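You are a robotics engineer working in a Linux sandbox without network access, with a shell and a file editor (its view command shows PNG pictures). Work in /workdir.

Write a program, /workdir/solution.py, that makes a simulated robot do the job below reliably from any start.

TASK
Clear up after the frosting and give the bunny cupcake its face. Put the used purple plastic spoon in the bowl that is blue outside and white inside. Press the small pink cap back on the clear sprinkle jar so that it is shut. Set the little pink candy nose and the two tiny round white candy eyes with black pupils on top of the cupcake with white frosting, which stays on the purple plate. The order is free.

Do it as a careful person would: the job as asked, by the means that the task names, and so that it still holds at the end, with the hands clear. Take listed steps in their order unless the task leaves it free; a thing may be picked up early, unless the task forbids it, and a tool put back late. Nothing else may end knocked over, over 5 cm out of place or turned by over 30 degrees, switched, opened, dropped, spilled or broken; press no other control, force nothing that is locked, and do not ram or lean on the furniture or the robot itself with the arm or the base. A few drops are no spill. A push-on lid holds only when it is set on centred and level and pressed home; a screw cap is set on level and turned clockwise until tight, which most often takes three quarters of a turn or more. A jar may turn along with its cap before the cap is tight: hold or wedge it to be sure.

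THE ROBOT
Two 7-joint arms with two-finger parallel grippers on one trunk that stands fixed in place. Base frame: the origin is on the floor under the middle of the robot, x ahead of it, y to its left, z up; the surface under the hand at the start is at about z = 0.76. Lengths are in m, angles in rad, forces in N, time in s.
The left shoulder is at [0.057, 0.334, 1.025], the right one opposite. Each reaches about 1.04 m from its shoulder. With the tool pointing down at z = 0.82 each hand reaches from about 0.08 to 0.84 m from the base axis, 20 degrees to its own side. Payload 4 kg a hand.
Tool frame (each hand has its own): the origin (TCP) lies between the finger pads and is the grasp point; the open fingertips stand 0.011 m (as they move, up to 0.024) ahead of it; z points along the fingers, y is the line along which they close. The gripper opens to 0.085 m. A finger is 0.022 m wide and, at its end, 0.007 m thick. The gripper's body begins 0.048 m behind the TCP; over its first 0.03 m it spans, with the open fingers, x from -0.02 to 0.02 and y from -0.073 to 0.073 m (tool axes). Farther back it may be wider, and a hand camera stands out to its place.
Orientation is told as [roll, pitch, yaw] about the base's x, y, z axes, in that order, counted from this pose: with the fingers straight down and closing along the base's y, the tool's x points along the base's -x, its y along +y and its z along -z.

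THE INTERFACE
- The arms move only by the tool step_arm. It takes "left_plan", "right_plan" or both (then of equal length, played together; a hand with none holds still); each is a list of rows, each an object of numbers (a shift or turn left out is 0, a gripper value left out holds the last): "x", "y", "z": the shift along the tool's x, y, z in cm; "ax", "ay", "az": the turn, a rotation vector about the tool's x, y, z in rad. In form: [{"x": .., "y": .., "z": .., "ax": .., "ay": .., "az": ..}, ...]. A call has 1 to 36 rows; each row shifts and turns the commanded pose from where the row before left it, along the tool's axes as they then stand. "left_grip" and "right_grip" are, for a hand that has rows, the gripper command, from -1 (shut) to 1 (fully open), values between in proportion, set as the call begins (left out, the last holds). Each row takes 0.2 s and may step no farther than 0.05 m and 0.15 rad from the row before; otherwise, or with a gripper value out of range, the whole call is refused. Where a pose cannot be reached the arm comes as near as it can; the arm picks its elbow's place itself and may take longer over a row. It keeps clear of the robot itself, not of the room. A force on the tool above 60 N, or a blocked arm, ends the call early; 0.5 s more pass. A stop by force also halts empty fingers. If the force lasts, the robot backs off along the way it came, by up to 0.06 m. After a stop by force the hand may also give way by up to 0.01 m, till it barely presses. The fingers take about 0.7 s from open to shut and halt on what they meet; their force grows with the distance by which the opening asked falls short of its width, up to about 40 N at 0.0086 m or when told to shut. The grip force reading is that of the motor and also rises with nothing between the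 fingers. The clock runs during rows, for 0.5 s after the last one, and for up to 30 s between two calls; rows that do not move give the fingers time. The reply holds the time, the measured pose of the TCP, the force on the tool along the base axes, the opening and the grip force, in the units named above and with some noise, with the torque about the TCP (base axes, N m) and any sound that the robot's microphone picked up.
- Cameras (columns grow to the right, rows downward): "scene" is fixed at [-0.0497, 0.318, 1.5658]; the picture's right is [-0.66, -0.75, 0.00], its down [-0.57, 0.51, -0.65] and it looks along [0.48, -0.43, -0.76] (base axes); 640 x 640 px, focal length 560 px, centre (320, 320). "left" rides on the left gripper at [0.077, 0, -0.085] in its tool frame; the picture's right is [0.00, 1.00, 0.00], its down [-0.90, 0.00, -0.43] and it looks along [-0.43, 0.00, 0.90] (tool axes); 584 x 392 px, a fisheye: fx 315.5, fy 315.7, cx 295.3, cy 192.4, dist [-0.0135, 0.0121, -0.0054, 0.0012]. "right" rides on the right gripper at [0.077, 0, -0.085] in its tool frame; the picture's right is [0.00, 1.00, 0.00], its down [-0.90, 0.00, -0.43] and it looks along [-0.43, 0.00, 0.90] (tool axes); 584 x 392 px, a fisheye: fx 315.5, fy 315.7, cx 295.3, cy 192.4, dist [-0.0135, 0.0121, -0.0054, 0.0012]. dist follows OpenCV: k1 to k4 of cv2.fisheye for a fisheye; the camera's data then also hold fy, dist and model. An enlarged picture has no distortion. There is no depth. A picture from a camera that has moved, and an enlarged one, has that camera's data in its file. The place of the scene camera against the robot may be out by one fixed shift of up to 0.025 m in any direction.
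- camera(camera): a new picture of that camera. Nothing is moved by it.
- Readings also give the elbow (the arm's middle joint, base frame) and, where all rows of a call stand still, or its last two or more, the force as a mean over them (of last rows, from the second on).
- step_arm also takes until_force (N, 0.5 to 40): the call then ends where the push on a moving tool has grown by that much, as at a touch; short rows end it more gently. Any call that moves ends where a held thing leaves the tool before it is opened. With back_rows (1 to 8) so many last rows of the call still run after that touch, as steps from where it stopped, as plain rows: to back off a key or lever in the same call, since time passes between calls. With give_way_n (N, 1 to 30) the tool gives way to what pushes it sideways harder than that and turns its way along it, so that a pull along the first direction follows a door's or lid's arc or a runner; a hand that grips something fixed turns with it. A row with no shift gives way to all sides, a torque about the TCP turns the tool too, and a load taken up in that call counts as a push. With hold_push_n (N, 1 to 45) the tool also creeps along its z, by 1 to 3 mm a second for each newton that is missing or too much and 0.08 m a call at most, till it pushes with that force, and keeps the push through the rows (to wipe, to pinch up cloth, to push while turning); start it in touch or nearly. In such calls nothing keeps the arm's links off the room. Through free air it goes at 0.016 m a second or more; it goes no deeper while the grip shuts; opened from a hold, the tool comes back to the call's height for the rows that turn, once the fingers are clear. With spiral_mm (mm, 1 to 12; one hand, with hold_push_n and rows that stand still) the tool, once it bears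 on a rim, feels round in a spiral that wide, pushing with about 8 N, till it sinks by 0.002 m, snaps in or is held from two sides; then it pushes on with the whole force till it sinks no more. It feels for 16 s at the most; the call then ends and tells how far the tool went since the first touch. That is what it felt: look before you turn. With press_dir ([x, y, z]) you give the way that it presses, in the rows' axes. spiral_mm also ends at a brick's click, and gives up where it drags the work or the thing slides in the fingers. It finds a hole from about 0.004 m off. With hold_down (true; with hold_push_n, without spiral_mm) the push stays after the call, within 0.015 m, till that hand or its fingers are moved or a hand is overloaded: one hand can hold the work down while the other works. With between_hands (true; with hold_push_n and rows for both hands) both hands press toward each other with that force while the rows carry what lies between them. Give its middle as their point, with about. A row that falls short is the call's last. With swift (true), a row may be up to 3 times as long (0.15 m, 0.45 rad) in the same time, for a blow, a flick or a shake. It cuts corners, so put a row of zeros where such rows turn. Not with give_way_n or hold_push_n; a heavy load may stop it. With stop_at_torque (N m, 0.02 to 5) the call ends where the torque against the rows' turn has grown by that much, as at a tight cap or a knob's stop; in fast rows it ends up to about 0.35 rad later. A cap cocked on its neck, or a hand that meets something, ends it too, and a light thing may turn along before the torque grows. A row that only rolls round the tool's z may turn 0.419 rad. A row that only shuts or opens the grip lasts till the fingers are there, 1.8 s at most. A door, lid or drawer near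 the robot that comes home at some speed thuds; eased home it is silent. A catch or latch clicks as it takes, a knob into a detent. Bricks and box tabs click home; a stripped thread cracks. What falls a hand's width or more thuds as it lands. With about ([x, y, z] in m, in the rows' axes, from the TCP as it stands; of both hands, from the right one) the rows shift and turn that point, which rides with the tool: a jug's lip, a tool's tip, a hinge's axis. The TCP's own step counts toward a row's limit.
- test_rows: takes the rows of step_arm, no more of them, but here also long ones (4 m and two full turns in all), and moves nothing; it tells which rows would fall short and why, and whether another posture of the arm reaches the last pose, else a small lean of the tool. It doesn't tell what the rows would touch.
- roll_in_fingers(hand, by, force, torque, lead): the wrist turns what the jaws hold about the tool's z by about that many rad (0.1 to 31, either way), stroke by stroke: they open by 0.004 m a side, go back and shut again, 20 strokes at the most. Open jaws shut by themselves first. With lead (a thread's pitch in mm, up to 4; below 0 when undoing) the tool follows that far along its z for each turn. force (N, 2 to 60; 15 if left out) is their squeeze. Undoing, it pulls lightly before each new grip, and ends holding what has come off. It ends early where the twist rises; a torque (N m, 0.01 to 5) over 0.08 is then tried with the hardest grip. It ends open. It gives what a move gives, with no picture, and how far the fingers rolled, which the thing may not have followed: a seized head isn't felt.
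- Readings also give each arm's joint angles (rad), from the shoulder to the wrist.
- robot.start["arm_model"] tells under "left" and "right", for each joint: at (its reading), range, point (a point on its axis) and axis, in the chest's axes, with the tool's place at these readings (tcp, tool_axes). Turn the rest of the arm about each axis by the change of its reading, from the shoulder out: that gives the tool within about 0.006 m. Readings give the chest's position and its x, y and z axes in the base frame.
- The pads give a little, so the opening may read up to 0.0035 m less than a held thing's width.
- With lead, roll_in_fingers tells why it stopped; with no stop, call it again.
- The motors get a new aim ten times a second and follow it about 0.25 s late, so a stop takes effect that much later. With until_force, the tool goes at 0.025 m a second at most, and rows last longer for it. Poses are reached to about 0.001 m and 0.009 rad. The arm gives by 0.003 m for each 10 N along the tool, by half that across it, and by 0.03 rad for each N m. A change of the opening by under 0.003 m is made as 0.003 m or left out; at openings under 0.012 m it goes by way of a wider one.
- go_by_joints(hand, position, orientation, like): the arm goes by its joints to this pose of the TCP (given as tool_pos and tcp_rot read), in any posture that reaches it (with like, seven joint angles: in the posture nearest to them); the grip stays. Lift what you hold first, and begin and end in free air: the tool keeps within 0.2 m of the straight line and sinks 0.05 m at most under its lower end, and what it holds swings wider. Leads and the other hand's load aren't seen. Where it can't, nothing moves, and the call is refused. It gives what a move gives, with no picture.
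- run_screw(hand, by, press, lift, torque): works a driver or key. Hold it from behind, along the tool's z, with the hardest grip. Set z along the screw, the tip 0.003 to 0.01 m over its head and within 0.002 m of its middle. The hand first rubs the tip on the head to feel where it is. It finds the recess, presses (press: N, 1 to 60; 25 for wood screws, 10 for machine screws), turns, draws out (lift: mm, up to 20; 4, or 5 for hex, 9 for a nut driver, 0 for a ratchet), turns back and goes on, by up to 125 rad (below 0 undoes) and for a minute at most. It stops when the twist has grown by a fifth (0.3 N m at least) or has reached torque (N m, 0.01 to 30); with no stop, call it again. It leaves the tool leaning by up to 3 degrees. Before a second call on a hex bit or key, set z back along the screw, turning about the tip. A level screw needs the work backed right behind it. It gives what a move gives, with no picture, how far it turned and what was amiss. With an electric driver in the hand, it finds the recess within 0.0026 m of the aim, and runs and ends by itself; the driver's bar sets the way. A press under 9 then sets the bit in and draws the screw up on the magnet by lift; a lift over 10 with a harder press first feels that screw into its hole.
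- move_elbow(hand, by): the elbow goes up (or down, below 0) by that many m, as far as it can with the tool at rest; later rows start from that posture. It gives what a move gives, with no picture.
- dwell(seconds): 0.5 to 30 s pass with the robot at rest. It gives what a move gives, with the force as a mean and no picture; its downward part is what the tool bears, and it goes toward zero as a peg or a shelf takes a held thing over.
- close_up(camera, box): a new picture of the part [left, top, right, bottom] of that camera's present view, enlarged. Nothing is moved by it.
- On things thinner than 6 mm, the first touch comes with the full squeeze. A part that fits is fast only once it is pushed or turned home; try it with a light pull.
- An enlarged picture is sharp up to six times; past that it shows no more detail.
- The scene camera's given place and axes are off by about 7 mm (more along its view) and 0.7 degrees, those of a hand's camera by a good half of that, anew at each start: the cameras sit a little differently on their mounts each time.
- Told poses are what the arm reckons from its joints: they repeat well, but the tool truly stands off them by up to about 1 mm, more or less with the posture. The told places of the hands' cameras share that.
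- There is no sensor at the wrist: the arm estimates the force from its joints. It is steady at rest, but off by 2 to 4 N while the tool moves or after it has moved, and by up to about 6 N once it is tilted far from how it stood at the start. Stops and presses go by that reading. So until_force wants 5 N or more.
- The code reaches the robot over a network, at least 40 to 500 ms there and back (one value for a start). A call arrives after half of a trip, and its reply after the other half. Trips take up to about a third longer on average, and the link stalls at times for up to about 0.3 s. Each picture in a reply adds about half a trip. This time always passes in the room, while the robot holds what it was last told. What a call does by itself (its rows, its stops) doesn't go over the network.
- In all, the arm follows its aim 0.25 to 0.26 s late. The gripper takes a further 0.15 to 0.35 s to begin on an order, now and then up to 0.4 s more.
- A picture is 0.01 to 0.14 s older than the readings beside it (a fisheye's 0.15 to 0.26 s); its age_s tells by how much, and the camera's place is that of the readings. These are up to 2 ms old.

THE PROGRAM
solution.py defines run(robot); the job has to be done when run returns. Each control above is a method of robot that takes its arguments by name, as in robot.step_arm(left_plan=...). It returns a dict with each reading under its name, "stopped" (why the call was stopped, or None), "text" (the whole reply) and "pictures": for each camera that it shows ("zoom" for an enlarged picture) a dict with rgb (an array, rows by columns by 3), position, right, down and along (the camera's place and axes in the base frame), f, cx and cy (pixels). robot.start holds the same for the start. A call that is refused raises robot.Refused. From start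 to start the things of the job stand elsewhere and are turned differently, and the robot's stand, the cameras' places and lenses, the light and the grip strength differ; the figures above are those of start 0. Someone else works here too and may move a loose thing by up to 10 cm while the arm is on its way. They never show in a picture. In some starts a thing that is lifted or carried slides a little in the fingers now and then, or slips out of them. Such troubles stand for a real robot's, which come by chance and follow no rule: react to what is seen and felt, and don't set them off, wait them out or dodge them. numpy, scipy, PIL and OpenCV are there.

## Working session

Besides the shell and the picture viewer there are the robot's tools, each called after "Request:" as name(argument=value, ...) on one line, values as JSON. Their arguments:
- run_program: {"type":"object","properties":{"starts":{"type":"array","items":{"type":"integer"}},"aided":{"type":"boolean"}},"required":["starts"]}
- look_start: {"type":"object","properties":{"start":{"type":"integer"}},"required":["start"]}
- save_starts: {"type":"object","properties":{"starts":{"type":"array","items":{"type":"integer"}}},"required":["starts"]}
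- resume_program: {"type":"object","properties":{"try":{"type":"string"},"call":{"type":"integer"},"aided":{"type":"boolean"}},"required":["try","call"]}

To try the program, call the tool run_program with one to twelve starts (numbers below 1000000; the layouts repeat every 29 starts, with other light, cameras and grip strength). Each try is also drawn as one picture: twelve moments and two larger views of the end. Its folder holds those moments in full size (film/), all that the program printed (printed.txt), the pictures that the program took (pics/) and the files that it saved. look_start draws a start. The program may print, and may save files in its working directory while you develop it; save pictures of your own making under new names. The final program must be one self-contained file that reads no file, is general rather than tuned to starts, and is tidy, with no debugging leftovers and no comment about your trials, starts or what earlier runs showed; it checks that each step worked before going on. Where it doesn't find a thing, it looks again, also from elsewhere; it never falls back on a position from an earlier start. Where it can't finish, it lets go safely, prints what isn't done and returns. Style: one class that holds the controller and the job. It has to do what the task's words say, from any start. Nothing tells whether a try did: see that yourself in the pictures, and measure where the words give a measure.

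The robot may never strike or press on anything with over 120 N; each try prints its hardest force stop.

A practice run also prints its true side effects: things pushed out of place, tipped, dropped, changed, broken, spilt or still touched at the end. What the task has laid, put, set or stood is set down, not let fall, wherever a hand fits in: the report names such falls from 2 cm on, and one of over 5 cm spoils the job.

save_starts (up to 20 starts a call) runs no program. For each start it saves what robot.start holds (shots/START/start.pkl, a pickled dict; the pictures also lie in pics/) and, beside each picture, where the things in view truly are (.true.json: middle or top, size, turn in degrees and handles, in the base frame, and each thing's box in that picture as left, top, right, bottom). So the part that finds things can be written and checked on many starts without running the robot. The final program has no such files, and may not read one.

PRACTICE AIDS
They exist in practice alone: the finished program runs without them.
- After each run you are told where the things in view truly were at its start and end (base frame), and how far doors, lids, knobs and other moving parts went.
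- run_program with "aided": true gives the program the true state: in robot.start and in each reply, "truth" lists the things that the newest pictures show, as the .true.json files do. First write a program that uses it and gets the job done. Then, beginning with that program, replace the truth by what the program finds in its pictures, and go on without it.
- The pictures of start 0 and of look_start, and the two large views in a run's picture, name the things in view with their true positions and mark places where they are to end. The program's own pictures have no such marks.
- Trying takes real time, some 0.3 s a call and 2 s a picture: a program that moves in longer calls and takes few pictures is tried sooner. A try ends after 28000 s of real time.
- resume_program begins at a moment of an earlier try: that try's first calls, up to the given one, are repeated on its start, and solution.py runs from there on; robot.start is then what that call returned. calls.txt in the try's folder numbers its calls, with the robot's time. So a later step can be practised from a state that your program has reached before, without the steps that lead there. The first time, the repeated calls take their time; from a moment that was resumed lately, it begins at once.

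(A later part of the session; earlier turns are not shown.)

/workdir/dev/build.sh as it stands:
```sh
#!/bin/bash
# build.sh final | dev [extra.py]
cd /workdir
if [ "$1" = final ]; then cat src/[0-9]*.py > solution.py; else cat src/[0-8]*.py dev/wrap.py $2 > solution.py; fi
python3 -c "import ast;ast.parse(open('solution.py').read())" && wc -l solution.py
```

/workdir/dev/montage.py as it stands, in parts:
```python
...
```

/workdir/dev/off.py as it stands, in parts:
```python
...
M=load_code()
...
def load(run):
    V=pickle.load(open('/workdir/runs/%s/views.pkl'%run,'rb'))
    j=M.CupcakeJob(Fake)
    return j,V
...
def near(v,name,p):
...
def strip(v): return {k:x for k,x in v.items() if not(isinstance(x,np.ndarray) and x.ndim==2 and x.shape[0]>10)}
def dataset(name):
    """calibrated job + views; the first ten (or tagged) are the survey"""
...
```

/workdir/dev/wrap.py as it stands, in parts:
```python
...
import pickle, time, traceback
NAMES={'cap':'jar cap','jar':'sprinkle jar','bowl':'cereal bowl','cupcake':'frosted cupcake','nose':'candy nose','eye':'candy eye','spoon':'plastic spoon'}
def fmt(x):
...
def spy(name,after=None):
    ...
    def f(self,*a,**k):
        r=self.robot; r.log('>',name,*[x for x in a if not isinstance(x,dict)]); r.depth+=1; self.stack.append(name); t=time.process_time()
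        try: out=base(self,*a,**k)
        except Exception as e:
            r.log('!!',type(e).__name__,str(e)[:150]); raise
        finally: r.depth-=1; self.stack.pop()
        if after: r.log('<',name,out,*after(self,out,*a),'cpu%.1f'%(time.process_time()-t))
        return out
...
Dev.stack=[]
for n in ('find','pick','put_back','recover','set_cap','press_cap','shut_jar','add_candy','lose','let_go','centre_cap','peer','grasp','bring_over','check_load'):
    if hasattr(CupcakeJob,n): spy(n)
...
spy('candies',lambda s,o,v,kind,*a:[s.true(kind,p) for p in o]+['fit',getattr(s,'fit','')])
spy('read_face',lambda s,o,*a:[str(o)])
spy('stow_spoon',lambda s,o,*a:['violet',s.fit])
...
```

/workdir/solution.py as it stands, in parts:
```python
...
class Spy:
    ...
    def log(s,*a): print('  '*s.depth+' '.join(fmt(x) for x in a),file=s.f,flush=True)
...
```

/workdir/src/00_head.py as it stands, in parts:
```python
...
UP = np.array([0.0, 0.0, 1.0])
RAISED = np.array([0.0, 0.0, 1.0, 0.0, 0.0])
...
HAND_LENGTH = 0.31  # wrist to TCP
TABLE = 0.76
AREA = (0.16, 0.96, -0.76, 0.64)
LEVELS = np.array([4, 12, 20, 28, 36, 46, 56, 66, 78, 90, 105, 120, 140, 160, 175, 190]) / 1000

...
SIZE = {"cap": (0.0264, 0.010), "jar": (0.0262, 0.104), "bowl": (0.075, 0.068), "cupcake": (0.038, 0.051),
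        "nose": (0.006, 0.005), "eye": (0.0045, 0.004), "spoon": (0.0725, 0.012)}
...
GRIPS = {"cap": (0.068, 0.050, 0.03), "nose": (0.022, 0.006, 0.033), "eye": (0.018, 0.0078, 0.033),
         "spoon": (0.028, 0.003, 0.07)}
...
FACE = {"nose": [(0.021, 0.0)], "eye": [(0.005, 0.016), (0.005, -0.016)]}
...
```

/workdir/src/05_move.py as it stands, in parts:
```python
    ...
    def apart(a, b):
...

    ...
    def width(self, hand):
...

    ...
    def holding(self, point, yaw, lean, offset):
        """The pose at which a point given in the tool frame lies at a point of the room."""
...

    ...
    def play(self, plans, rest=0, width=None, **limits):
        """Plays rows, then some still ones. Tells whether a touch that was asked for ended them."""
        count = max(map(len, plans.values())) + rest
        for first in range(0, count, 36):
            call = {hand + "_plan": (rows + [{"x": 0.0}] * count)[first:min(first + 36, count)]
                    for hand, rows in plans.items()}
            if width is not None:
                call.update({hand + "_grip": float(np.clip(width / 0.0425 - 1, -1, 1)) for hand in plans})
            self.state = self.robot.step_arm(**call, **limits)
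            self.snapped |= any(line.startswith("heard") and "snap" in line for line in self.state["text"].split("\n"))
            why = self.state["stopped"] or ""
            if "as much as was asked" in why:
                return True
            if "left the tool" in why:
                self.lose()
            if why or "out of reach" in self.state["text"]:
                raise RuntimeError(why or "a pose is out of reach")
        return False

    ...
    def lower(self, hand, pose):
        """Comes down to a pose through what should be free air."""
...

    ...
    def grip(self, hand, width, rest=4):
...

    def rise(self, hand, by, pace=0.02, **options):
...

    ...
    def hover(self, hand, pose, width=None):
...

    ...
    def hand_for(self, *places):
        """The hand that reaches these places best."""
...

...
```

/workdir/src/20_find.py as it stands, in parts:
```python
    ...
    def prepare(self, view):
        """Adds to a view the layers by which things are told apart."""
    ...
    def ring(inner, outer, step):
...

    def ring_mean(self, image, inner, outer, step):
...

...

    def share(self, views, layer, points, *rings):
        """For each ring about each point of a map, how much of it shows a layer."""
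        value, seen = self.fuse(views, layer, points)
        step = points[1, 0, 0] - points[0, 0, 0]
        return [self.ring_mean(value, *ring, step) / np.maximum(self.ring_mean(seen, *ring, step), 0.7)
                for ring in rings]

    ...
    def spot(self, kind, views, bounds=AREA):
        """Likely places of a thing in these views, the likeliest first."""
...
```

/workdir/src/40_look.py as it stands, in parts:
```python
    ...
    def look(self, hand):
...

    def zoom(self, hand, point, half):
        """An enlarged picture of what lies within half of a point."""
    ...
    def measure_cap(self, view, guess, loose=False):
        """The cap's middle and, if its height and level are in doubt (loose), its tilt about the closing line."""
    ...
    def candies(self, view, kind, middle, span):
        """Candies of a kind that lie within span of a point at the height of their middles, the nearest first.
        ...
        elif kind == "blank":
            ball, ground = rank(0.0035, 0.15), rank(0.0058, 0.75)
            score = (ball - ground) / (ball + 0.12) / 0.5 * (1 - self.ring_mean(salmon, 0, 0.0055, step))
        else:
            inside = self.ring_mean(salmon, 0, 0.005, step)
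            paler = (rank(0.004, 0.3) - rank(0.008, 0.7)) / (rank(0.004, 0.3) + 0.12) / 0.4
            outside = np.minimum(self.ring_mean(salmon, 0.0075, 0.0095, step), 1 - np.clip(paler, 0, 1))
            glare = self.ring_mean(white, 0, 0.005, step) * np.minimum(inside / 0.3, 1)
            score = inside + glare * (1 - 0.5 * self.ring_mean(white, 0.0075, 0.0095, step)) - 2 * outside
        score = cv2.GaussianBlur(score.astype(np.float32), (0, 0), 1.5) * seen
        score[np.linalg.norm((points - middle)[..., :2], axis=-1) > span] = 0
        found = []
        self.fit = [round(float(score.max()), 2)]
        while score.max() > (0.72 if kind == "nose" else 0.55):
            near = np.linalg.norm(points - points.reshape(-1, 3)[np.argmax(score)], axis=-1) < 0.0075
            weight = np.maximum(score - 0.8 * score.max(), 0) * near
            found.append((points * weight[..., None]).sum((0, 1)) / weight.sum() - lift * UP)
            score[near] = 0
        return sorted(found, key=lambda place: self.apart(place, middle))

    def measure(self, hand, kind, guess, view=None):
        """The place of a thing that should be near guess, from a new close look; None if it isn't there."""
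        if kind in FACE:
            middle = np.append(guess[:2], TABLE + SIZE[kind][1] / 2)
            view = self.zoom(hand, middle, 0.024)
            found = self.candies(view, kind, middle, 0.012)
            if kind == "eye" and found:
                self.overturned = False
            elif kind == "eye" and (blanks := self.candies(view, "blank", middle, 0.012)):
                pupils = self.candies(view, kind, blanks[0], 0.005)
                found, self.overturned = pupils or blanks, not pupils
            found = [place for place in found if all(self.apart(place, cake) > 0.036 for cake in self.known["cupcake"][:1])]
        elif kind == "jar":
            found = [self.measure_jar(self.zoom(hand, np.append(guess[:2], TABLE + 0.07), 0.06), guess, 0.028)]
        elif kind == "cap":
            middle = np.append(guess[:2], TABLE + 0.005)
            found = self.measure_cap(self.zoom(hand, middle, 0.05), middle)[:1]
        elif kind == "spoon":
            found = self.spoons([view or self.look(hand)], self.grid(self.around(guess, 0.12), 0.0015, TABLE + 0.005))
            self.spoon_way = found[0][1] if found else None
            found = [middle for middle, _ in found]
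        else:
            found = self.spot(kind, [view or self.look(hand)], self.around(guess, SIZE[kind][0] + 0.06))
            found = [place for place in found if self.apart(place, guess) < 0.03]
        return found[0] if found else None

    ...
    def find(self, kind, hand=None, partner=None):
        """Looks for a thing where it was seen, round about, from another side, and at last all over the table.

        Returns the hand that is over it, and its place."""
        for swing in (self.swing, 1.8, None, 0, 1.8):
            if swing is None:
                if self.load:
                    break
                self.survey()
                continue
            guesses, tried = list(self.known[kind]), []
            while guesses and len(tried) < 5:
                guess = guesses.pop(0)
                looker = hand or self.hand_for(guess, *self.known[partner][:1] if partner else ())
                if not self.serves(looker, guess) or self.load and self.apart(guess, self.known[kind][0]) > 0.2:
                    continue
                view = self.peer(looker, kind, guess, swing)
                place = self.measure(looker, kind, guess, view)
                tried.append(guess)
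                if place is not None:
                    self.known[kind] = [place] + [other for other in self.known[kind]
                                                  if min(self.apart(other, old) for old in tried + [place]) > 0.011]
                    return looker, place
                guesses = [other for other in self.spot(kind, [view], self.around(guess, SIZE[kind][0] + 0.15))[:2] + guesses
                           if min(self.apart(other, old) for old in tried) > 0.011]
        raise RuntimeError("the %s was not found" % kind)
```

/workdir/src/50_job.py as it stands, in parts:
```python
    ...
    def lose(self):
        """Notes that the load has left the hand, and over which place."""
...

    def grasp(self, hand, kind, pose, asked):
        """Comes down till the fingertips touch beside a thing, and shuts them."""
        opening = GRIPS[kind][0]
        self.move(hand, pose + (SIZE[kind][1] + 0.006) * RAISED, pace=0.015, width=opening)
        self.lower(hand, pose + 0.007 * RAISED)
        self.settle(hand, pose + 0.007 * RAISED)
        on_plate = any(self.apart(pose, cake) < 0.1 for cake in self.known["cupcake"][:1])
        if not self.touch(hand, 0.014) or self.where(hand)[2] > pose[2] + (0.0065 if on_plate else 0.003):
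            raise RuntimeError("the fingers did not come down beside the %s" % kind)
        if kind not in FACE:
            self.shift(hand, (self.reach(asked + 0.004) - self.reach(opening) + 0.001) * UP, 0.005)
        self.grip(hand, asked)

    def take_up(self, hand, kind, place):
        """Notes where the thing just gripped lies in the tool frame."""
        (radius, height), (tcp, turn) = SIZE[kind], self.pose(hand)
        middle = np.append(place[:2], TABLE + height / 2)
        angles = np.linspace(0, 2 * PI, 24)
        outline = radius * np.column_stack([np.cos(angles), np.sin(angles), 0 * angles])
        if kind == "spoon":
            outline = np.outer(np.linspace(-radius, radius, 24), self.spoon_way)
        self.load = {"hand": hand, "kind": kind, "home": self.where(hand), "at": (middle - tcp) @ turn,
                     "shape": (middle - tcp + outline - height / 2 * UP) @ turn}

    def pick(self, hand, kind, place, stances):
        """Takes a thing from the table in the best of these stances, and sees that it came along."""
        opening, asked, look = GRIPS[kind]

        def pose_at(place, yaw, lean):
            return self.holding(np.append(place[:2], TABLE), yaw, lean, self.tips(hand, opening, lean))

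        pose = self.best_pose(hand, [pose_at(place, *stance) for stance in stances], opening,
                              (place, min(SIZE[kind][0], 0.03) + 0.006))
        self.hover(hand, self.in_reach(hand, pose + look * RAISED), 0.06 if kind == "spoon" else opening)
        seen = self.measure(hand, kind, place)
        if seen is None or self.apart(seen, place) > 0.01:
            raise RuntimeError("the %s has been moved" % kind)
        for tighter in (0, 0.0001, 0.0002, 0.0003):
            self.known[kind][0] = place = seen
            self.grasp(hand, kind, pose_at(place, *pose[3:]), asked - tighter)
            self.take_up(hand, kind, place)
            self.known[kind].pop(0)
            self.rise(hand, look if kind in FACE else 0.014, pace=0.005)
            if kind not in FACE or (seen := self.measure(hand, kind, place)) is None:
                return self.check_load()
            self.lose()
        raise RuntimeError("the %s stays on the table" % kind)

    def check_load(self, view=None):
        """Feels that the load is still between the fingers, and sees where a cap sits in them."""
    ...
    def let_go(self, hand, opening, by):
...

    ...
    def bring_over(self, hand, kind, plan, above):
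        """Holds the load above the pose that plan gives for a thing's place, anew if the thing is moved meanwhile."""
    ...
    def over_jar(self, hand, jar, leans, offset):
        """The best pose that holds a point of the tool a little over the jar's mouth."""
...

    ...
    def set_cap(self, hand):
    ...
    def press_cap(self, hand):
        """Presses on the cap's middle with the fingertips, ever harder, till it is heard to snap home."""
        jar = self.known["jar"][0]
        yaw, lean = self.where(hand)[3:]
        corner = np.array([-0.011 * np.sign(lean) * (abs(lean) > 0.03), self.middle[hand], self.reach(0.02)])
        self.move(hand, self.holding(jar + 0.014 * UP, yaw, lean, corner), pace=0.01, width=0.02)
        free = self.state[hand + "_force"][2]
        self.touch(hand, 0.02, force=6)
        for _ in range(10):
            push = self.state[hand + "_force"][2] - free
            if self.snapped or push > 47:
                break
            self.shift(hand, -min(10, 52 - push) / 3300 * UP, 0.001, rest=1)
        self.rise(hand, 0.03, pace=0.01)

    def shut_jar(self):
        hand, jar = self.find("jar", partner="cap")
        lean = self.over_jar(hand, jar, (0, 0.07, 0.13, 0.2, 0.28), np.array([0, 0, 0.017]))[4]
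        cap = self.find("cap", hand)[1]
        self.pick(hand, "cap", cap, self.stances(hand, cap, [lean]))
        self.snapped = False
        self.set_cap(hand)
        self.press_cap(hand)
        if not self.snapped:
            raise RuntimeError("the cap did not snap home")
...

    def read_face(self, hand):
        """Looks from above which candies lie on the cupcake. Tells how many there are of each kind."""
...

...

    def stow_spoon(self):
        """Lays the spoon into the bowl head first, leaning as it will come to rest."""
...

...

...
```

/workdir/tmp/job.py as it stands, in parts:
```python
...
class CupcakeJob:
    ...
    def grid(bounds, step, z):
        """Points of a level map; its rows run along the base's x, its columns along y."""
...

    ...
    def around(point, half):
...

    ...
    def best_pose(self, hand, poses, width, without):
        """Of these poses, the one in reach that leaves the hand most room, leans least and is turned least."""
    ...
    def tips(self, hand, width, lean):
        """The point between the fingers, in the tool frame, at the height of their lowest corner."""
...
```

View /workdir/runs/015_start29/film.png

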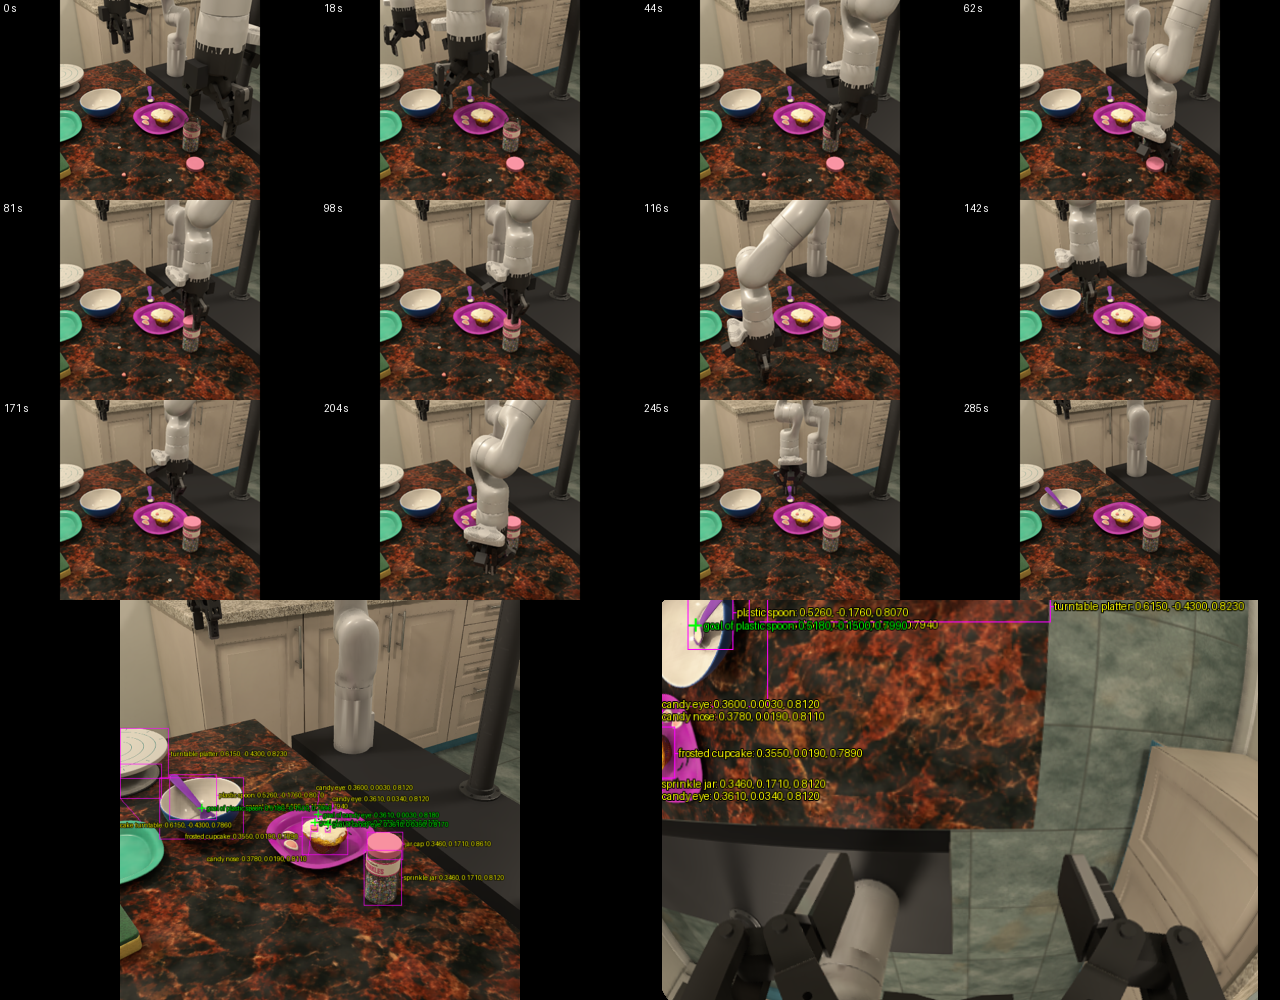

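```bash
cd /workdir; python3 - <<'EOF'
def sub(f,a,b,n=1):
    s=open('src/'+f).read(); assert s.count(a)>=1,(f,a); open('src/'+f,'w').write(s.replace(a,b) if n==0 else s.replace(a,b,n))
sub('20_find.py','''        return [self.ring_mean(value, *ring, step) / np.maximum(self.ring_mean(seen, *ring, step), 0.7)
''','''        return [self.ring_mean(value, *ring, step) / np.maximum(self.ring_mean(seen, *ring, step), FLOOR)
''')
sub('00_head.py','TABLE = 0.76\n','TABLE = 0.76\nFLOOR = 0.7\n')
EOF
cat > dev/t_hover.py <<'EOF'
from off import *
for r in sys.argv[1:]:
    j,S,V=dataset(r)
    for i,v in enumerate(V):
        if 'bring_over' in v['tag'] and 'dist' in v and v['load']:
            kind='bowl' if v['load']['kind']=='spoon' else 'cupcake'
            t=near(v,{'bowl':'cereal bowl','cupcake':'frosted cupcake'}[kind],v['tool'][0])
            if not t: print(r,i,'no truth'); continue
            p=np.array(t['centre']); v=j.prepare(dict(v)); out=[]
            for M.FLOOR in (0.7,0.5,0.35,0.2):
                f=j.spot(kind,[v],j.around(p,M.SIZE[kind][0]+0.06))
                out.append('%5.1f %5.1f s%.2f n%d'%(*(f[0]-p)[:2]*1000,j.scores[0],len(f)) if f else '       none        ')
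            print(r[-7:],i,kind[:4],'peer ' if 'peer' in v['tag'] else 'hover',' | '.join(out))
EOF
cd dev; python3 t_hover.py 015_start29 015_start13 015_start2 015_start9
```

```text
start29 24 cupc peer    0.4  -1.1 s0.99 n1 |   0.4  -1.1 s0.99 n1 |   0.4  -1.1 s0.99 n1 |   0.4  -1.1 s0.99 n1
start29 25 cupc hover   8.1  -8.9 s0.69 n1 |   6.4  -7.4 s0.92 n1 |   3.2  -5.0 s0.93 n1 |   2.8  -4.8 s0.93 n1
start29 33 cupc peer    0.1  -1.2 s0.94 n1 |   0.1  -1.2 s0.94 n1 |   0.1  -1.2 s0.94 n1 |   0.1  -1.2 s0.94 n1
start29 34 cupc hover   0.9  -1.0 s0.92 n1 |   0.9  -1.0 s0.92 n1 |   0.9  -1.0 s0.92 n1 |   0.9  -1.0 s0.92 n1
start29 41 cupc peer    0.7  -1.4 s0.90 n1 |   0.7  -1.4 s0.90 n1 |   0.7  -1.4 s0.90 n1 |   0.7  -1.4 s0.90 n1
start29 42 cupc hover   1.9  -3.7 s0.95 n1 |   1.9  -3.7 s0.95 n1 |   1.9  -3.7 s0.95 n1 |   1.9  -3.7 s0.95 n1
start29 47 bowl peer   -0.3  -0.4 s0.95 n1 |  -0.3  -0.4 s0.95 n1 |  -0.3  -0.4 s0.95 n1 |  -0.3  -0.4 s0.95 n1
start29 48 bowl hover   1.4  -1.8 s1.00 n1 |   1.4  -1.8 s1.00 n1 |   1.4  -1.8 s1.00 n1 |   1.4  -1.8 s1.00 n1
start13 24 cupc peer    1.5  -1.3 s0.97 n1 |   1.5  -1.3 s0.97 n1 |   1.5  -1.3 s0.97 n1 |   1.5  -1.3 s0.97 n1
start13 43 cupc peer    0.6  -0.6 s0.94 n1 |   0.6  -0.6 s0.94 n1 |   0.6  -0.6 s0.94 n1 |   0.6  -0.6 s0.94 n1
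start13 44 cupc hover   3.1  -3.4 s0.98 n1 |   2.9  -3.1 s0.98 n1 |   2.9  -3.1 s0.98 n1 |   2.9  -3.1 s0.98 n1
start13 52 cupc peer    0.5  -0.2 s0.93 n1 |   0.5  -0.2 s0.93 n1 |   0.5  -0.2 s0.93 n1 |   0.5  -0.2 s0.93 n1
start13 53 cupc hover   8.7  -0.3 s0.83 n1 |   4.1  -1.6 s0.94 n1 |   3.1  -1.9 s0.94 n1 |   3.1  -1.9 s0.94 n1
start13 58 bowl peer   -0.4  -0.5 s1.02 n1 |  -0.4  -0.5 s1.02 n1 |  -0.4  -0.5 s1.02 n1 |  -0.4  -0.5 s1.02 n1
start13 59 bowl hover        none         |        none         |   3.7   0.1 s0.90 n1 |  -2.5   0.5 s1.03 n1
start13 60 bowl peer    2.2  -0.9 s0.82 n1 |  -2.6   0.8 s0.88 n1 |  -2.6   0.8 s0.88 n1 |  -2.6   0.8 s0.88 n1
start13 61 bowl hover        none         |        none         |   5.3  -0.2 s0.82 n1 |  -2.0  -0.0 s1.03 n1
_start2 64 cupc peer    1.6  -1.0 s0.96 n1 |   1.6  -1.0 s0.96 n1 |   1.6  -1.0 s0.96 n1 |   1.6  -1.0 s0.96 n1
_start2 65 cupc hover   7.4   4.7 s0.50 n1 |   7.0   4.0 s0.70 n1 |   4.2   0.4 s0.83 n1 |   3.2  -0.7 s0.83 n1
_start2 72 cupc peer    1.3  -0.6 s0.91 n1 |   1.3  -0.6 s0.91 n1 |   1.3  -0.6 s0.91 n1 |   1.3  -0.6 s0.91 n1
_start2 73 cupc hover  -5.1   5.0 s0.90 n1 |  -0.5   2.5 s0.96 n1 |   0.6   2.0 s0.96 n1 |   0.6   2.0 s0.96 n1
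_start2 80 cupc peer    1.4  -0.4 s0.91 n1 |   1.4  -0.4 s0.91 n1 |   1.4  -0.4 s0.91 n1 |   1.4  -0.4 s0.91 n1
_start2 81 cupc hover   0.7   0.6 s0.89 n1 |   0.6   0.4 s0.89 n1 |   0.6   0.4 s0.89 n1 |   0.6   0.4 s0.89 n1
_start2 86 bowl peer    1.1  -1.2 s0.99 n1 |   1.1  -1.2 s0.99 n1 |   1.1  -1.2 s0.99 n1 |   1.1  -1.2 s0.99 n1
_start2 87 bowl hover        none         |  -1.9  13.0 s0.70 n1 |   0.1   2.6 s0.95 n1 |   1.2  -2.5 s1.00 n1
_start2 88 bowl peer   -0.2   1.3 s0.95 n1 |   0.2  -0.3 s0.96 n1 |   0.2  -0.3 s0.96 n1 |   0.2  -0.3 s0.96 n1
_start2 89 bowl hover        none         |        none         |  -0.1   5.1 s0.89 n1 |   1.3  -2.3 s1.00 n1
_start9 77 cupc peer    1.9  -1.2 s0.98 n1 |   1.9  -1.2 s0.98 n1 |   1.9  -1.2 s0.98 n1 |   1.9  -1.2 s0.98 n1
_start9 78 cupc hover   8.8  -9.6 s0.66 n1 |   7.7  -8.4 s0.91 n1 |   4.4  -5.6 s0.94 n1 |   3.8  -4.9 s0.94 n1
_start9 85 cupc peer    1.3  -1.2 s0.93 n1 |   1.3  -1.2 s0.93 n1 |   1.3  -1.2 s0.93 n1 |   1.3  -1.2 s0.93 n1
_start9 86 cupc hover   3.2  -4.4 s0.95 n1 |   3.2  -4.4 s0.95 n1 |   3.2  -4.4 s0.95 n1 |   3.2  -4.4 s0.95 n1
_start9 93 cupc peer    1.4  -1.2 s0.93 n1 |   1.4  -1.2 s0.93 n1 |   1.4  -1.2 s0.93 n1 |   1.4  -1.2 s0.93 n1
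_start9 94 cupc hover   1.8   0.3 s0.91 n1 |   1.8   0.2 s0.91 n1 |   1.8   0.2 s0.91 n1 |   1.8   0.2 s0.91 n1
_start9 99 bowl peer   -1.9   0.6 s1.01 n1 |  -1.9   0.6 s1.01 n1 |  -1.9   0.6 s1.01 n1 |  -1.9   0.6 s1.01 n1
_start9 100 bowl hover        none         |        none         |   2.0   0.4 s0.95 n1 |  -3.4   1.6 s1.01 n1
_start9 101 bowl peer   -1.3   1.2 s0.86 n1 |  -4.1   2.2 s0.90 n1 |  -4.1   2.2 s0.90 n1 |  -4.1   2.2 s0.90 n1
_start9 102 bowl hover        none         |        none         |   2.3   0.1 s0.94 n1 |  -3.4   1.4 s1.02 n1
```

```bash
cd /workdir; python3 - <<'EOF'
def sub(f,a,b,n=1):
    s=open('src/'+f).read(); assert s.count(a)>=1,(f,a); open('src/'+f,'w').write(s.replace(a,b) if n==0 else s.replace(a,b,n))
sub('00_head.py','FLOOR = 0.7\n','')
sub('20_find.py','''    def share(self, views, layer, points, *rings):
        """For each ring about each point of a map, how much of it shows a layer."""''','''    def share(self, views, layer, points, *rings):
        """For each ring about each point of a map, how much of it shows a layer. A load may hide most of a ring."""
        least = 0.2 if self.load and len(points) * (points[1, 0, 0] - points[0, 0, 0]) < 0.3 else 0.7''')
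sub('20_find.py','FLOOR','least')
sub('20_find.py','''A load may hide most of a ring."""
        least = 0.2 if self.load and len(points) * (points[1, 0, 0] - points[0, 0, 0]) < 0.3 else 0.7''','''A ring should be mostly in sight."""
        least = views[0].get("least in sight", 0.7)''')
sub('40_look.py','''            found = self.spot(kind, [view or self.look(hand)], self.around(guess, SIZE[kind][0] + 0.06))
''','''            view = {**(view or self.look(hand)), "least in sight": 0.2}
            found = self.spot(kind, [view], self.around(guess, SIZE[kind][0] + 0.06))
''')
sub('40_look.py','''            score = inside + glare * (1 - 0.5 * self.ring_mean(white, 0.0075, 0.0095, step)) - 2 * outside
''','''            score = inside + glare * (1 - 0.5 * self.ring_mean(white, 0.0075, 0.0095, step)) - 2 * outside
            if middle[2] < TABLE + 0.02:  # a sugar ear is pink too, but no paler than its rim
                score *= np.clip(paler / 0.5, 0, 1)
''')
sub('05_move.py','''            if "left the tool" in why:
                self.lose()
''','''            if "left the tool" in why:
                if not self.load:
                    return False
                self.lose()
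''')
sub('50_job.py','''        middle = np.append(place[:2], TABLE + height / 2)
        angles''','''        angles''')
sub('50_job.py','''"at": (middle - tcp) @ turn,
                     "shape": (middle - tcp + outline - height / 2 * UP) @ turn}''','''"at": (place - tcp) @ turn,
                     "shape": (place - tcp + outline - height / 2 * UP) @ turn}''')
sub('50_job.py','for _ in range(10):\n            push','for _ in range(20):\n            push')
sub('50_job.py','''        self.rise(hand, 0.03, pace=0.01)
''','''        self.rise(hand, 0.03, pace=0.01, width=0.026)
''')
s=open('src/50_job.py').read()
a=s.index('    def read_face('); b=s.index('    def stow_spoon(')
s=s[:a]+'''    def read_face(self, hand, kind):
        """Looks from above which candies lie on the cupcake. Tells whether there is a new one of a kind."""
        before = len(self.face[kind])
        top = np.append(self.find("cupcake", hand)[1][:2], TABLE + SIZE["cupcake"][1] + 0.001)
        view = self.zoom(hand, top, 0.05)
        self.face = {part: self.candies(view, part, top, 0.034) for part in FACE}
        self.finished -= set(FACE)
        self.finished |= {part for part in FACE if len(self.face[part]) >= len(FACE[part])}
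        return len(self.face[kind]) > before

    def free_slot(self, cake, kind):
        """The free place on the frosting that suits a part best, for a face that is turned as its nose lies."""
        points = self.grid(self.around(cake, 0.021), 0.001, TABLE + SIZE["cupcake"][1] + SIZE[kind][1] / 2 + 0.0015)
        points = points[np.linalg.norm((points - cake)[..., :2], axis=-1) < 0.0215]
        nose = self.face["nose"][0] - cake if self.face["nose"] else (1, 0)
        slots = cake + Rotation.from_rotvec(np.arctan2(nose[1], nose[0]) * UP).apply(FACE[kind])
        cost = np.linalg.norm((points - slots[:, None])[..., :2], axis=-1).min(0)
        for other in sum(self.face.values(), []):
            cost += 3 * np.maximum(0.021 - np.linalg.norm((points - other)[:, :2], axis=1), 0)
        return points[np.argmin(cost)]

    def add_candy(self, kind):
        def plan(cake):
            slot, stances = self.free_slot(cake, kind), self.stances(hand, cake, [self.load["home"][4]])
            return self.best_pose(hand, [self.holding(slot, *stance, self.load["at"]) for stance in stances], 0.016, (cake, 0.04))

        lost = self.known[kind][:1]
        if any(self.apart(place, cake) < 0.1 for place in lost for cake in self.known["cupcake"][:1]):
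            if self.read_face(self.hand_for(*lost), kind):
                self.forget(kind, *lost)
                return
        hand, place = self.find(kind, partner="cupcake")
        self.pick(hand, kind, place, self.stances(hand, place))
        self.known[kind].append(place)
        pose = self.bring_over(hand, "cupcake", plan, 0.018)
        self.lower(hand, pose)
        self.lose()
        self.let_go(hand, self.width(hand) + 0.006, 0.02)
        if not self.read_face(hand, kind):
            raise RuntimeError("the %s is not seen on the cupcake" % kind)
        self.forget(kind, place, pose)

'''+s[b:]
s=s.replace('''    def grasp(self''','''    def forget(self, kind, *places):
        self.known[kind] = [other for other in self.known[kind] if all(self.apart(other, place) > 0.011 for place in places)]

    def grasp(self''')
s=s.replace('''            self.known[kind][0] = place = seen
            self.grasp(hand, kind, pose_at(place, *pose[3:]), asked - tighter)
            self.take_up(hand, kind, place)
            self.known[kind].pop(0)
''','''            place = seen
            self.grasp(hand, kind, pose_at(place, *pose[3:]), asked - tighter)
            self.take_up(hand, kind, place)
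''').replace('''(place - tcp + outline - height / 2 * UP) @ turn}
''','''(place - tcp + outline - height / 2 * UP) @ turn}
        self.forget(kind, place)
''')
a=s.index('    def shut_jar('); b=s.index('    def read_face(')
s=s[:a]+'''    def retake_cap(self, hand, cap, lean):
        """Takes the cap anew from the jar's rim."""
        opening, asked, _ = GRIPS["cap"]
        pose = self.over_jar(hand, cap - 0.005 * UP, [lean], self.tips(hand, asked + 0.004, lean))
        self.hover(hand, pose, opening)
        self.lower(hand, pose - 0.0205 * RAISED)
        self.grip(hand, asked)
        self.take_up(hand, "cap", cap)
        self.rise(hand, 0.014, pace=0.005)
        self.check_load()

    def shut_jar(self):
        hand, jar = self.find("jar", partner="cap")
        lean = self.over_jar(hand, jar, (0, 0.07, 0.13, 0.2, 0.28), np.array([0, 0, 0.017]))[4]
        cap = self.measure_cap(self.zoom(hand, jar, 0.05), jar + 0.005 * UP)[0] if self.swing else None
        if cap is None:
            cap = self.find("cap", hand)[1]
            self.pick(hand, "cap", cap, self.stances(hand, cap, [lean]))
        else:
            self.retake_cap(hand, cap, lean)
        self.snapped = False
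        self.set_cap(hand)
        self.press_cap(hand)
        if not self.snapped:
            raise RuntimeError("the cap did not snap home")
        self.finished.add("cap")

'''+s[b:]
open('src/50_job.py','w').write(s)
sub('40_look.py','''                    self.known[kind] = [place] + [other for other in self.known[kind]
                                                  if min(self.apart(other, old) for old in tried + [place]) > 0.011]
''','''                    self.forget(kind, place, *tried)
                    self.known[kind].insert(0, place)
''')
w=open('dev/wrap.py').read()
w=w.replace("[str(o)])","[{k:len(v) for k,v in s.face.items()}.__repr__()])").replace("'grasp',","'grasp','retake_cap',").replace("if not isinstance(x,dict)]); r.depth","if not isinstance(x,dict) and not callable(x) and not(isinstance(x,list) and len(x)>4)]); r.depth")
open('dev/wrap.py','w').write(w)
EOF
cat > dev/t_slide.py <<'EOF'
from off import *
N={'cap':'jar cap','nose':'candy nose','eye':'candy eye','spoon':'plastic spoon'}
for r in sys.argv[1:]:
    V=pickle.load(open('/workdir/runs/%s/views.pkl'%r,'rb'))['views']; last=None; line=''
    for i,v in enumerate(V):
        if v['load']:
            k=v['load']['kind']; t=near(v,N[k],v['tool'][0])
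            if t is None: continue
            rel=(np.array(t['centre'])-v['tool'][0])@v['tool'][1]*1000
            key=(k,tuple(v['load']['home']))
            if key!=last: first=rel; line+='\n  %s %s t%s'%(k,np.round(rel).astype(int),t.get('tilt')); last=key; tl=t.get('tilt') or 0
            elif np.abs(rel-first).max()>1.6 or (k!='spoon' and abs((t.get('tilt') or 0)-tl)>3): line+=' -> #%d %s t%s'%(i,np.round(rel).astype(int),t.get('tilt')); first=rel; tl=t.get('tilt') or 0
    print(r,line.replace('\n',' |'))
EOF
cd dev; python3 t_slide.py 015_start29 015_start13 015_start2 015_start9 013_start1 013_start4 013_start29 013_start13 | cut -c1-420; python3 t_candy.py 015_start13 015_start2 015_start9 015_start29 013_start13 2>&1 | tail -30 | cut -c1-300
```

```text
015_start29  |  cap [ 1 -1 16] t0 |  nose [-1 -1 22] t0 |  eye [-1 -1 56] t0 |  eye [ 0 -1 23] t1 |  eye [ 0 -1 23] t0 |  spoon [ 0  0 19] t0
015_start13  |  cap [ 1  0 17] t0 |  nose [ 0 -1 22] t0 |  eye [ 0  0 23] t0 |  eye [ 0  0 55] t0 |  eye [ 0  0 23] t0 |  spoon [ 1 -1 18] t0
015_start2  |  cap [ 1  1 16] t0 |  nose [ 2  0 22] t0 |  eye [ 0 -1 22] t0 |  eye [ 0  0 22] t0 |  spoon [ 2  0 19] t0
015_start9  |  cap [ 1  1 16] t1 |  nose [-1  0 23] t1 |  eye [-1  0 23] t0 |  eye [-1  1 23] t1 -> #94 [-1 -1 23] t0 |  spoon [ 3  0 18] t0
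013_start1  |  cap [ 3  0 15] t1 |  cap [ 1  0 16] t0 |  cap [ 1  0 16] t0 |  nose [ 1  0 22] t0 |  nose [ 1  0 22] t0 |  nose [ 1  0 22] t0 |  eye [ 2 -1 22] t0 |  eye [ 2 -1 22] t0 |  eye [ 2  0 22] t0 |  eye [ 1  0 22] t0 |  eye [ 2  0 22] t0 |  spoon [ 2  0 19] t0
013_start4  |  nose [ 2  0 22] t0 |  eye [ 0  0 22] t0 |  eye [-1  1 22] t1 |  eye [ 0  0 22] t2 |  spoon [ 3  0 18] t1
013_start29  |  nose [ 1 -1 22] t0 |  nose [ 1 -1 23] t1 |  eye [ 0  0 23] t0 |  eye [ 1  0 23] t0 |  eye [ 1  0 23] t0 |  eye [ 1  0 23] t1 |  eye [ 1  0 23] t0 |  spoon [ 0 -1 19] t0
013_start13  |  cap [ 1  0 17] t0 |  cap [ 1  0 17] t1 |  cap [ 1  0 17] t0 |  nose [ 0 -1 22] t0 |  nose [ 0 -1 22] t0 |  nose [ 1 -1 22] t4 |  eye [ 0  0 23] t0 |  eye [-2  0 22] t1 |  spoon [ 2  0 19] t0
('blank', 'table', 'absent') 37 [0.   0.   0.01 0.07 0.15]
('eye', 'face', 'absent') 3 [0. 0. 0. 0. 0.]
('eye', 'face', 'err') 12 mean [-0.29  0.81] max [1.35 1.38]
('eye', 'face', 'there') 8 [0.97 0.97 1.04 1.08 1.08]
('eye', 'table', 'absent') 37 [0. 0. 0. 0. 0.]
('eye', 'table', 'err') 30 mean [-0.48  0.69] max [1.19 1.31]
('eye', 'table', 'there') 30 [1.01 1.01 1.05 1.11 1.12]
('nose', 'face', 'err') 11 mean [-0.09  1.07] max [1.28 1.72]
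('nose', 'face', 'there') 11 [0.99 0.99 1.   1.33 1.35]
('nose', 'table', 'absent') 52 [0.   0.   0.   0.11 0.19]
('nose', 'table', 'err') 15 mean [-0.41  1.43] max [1.6  1.89]
('nose', 'table', 'there') 15 [1.   1.   1.   1.02 1.03]
[]
```

```bash
cd /workdir; sed -i 's/while score.max() > (0.72 if kind == "nose" else 0.55):/while score.max() > 0.55:/' src/40_look.py; dev/build.sh dev; python3 -m pyflakes solution.py 2>/dev/null | head; cat > dev/sum.py <<'EOF'
import sys,glob,re,pickle,numpy as np
for d in sorted(glob.glob('/workdir/runs/%s_start*'%sys.argv[1]),key=lambda d:int(d.split('start')[1])):
    L=[l.strip() for l in open(d+'/log.txt')]
    g=[l.split()[3] for l in L if l.startswith('> grasp')]
    snap=[re.search(r'F \[[^]]*\]',l).group(0) for l in L if 'heard: snap' in l]
    heard=[l.split()[0]+' '+l[l.index('heard'):][:40] for l in L if 'heard' in l and 'snap' not in l]
    print(d.split('/')[-1],'grasps',{k:g.count(k) for k in dict.fromkeys(g)},'surveys',sum(l.startswith('> survey') for l in L),'peers',sum(l.startswith('> peer') for l in L),snap,heard,[l.split()[4] for l in L if l.startswith('< stow')])
EOF
python3 dev/sum.py 015
```

```text
1181 solution.py
015_start2 grasps {'cap': 1, 'nose': 1, 'eye': 2, 'spoon': 1} surveys 3 peers 25 ['F [-2.4, 0.4, 27.7]'] [] ['0.0914']
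015_start9 grasps {'cap': 1, 'nose': 1, 'eye': 2, 'spoon': 1} surveys 4 peers 26 ['F [-4.0, -1.2, 19.4]'] [] ['0.0897']
015_start13 grasps {'cap': 1, 'nose': 1, 'eye': 3, 'spoon': 1} surveys 1 peers 20 ['F [-5.1, 1.9, 17.5]'] [] ['0.0893']
015_start29 grasps {'cap': 1, 'nose': 1, 'eye': 3, 'spoon': 1} surveys 1 peers 14 ['F [-4.5, 4.6, 25.6]'] [] ['0.1037']
```

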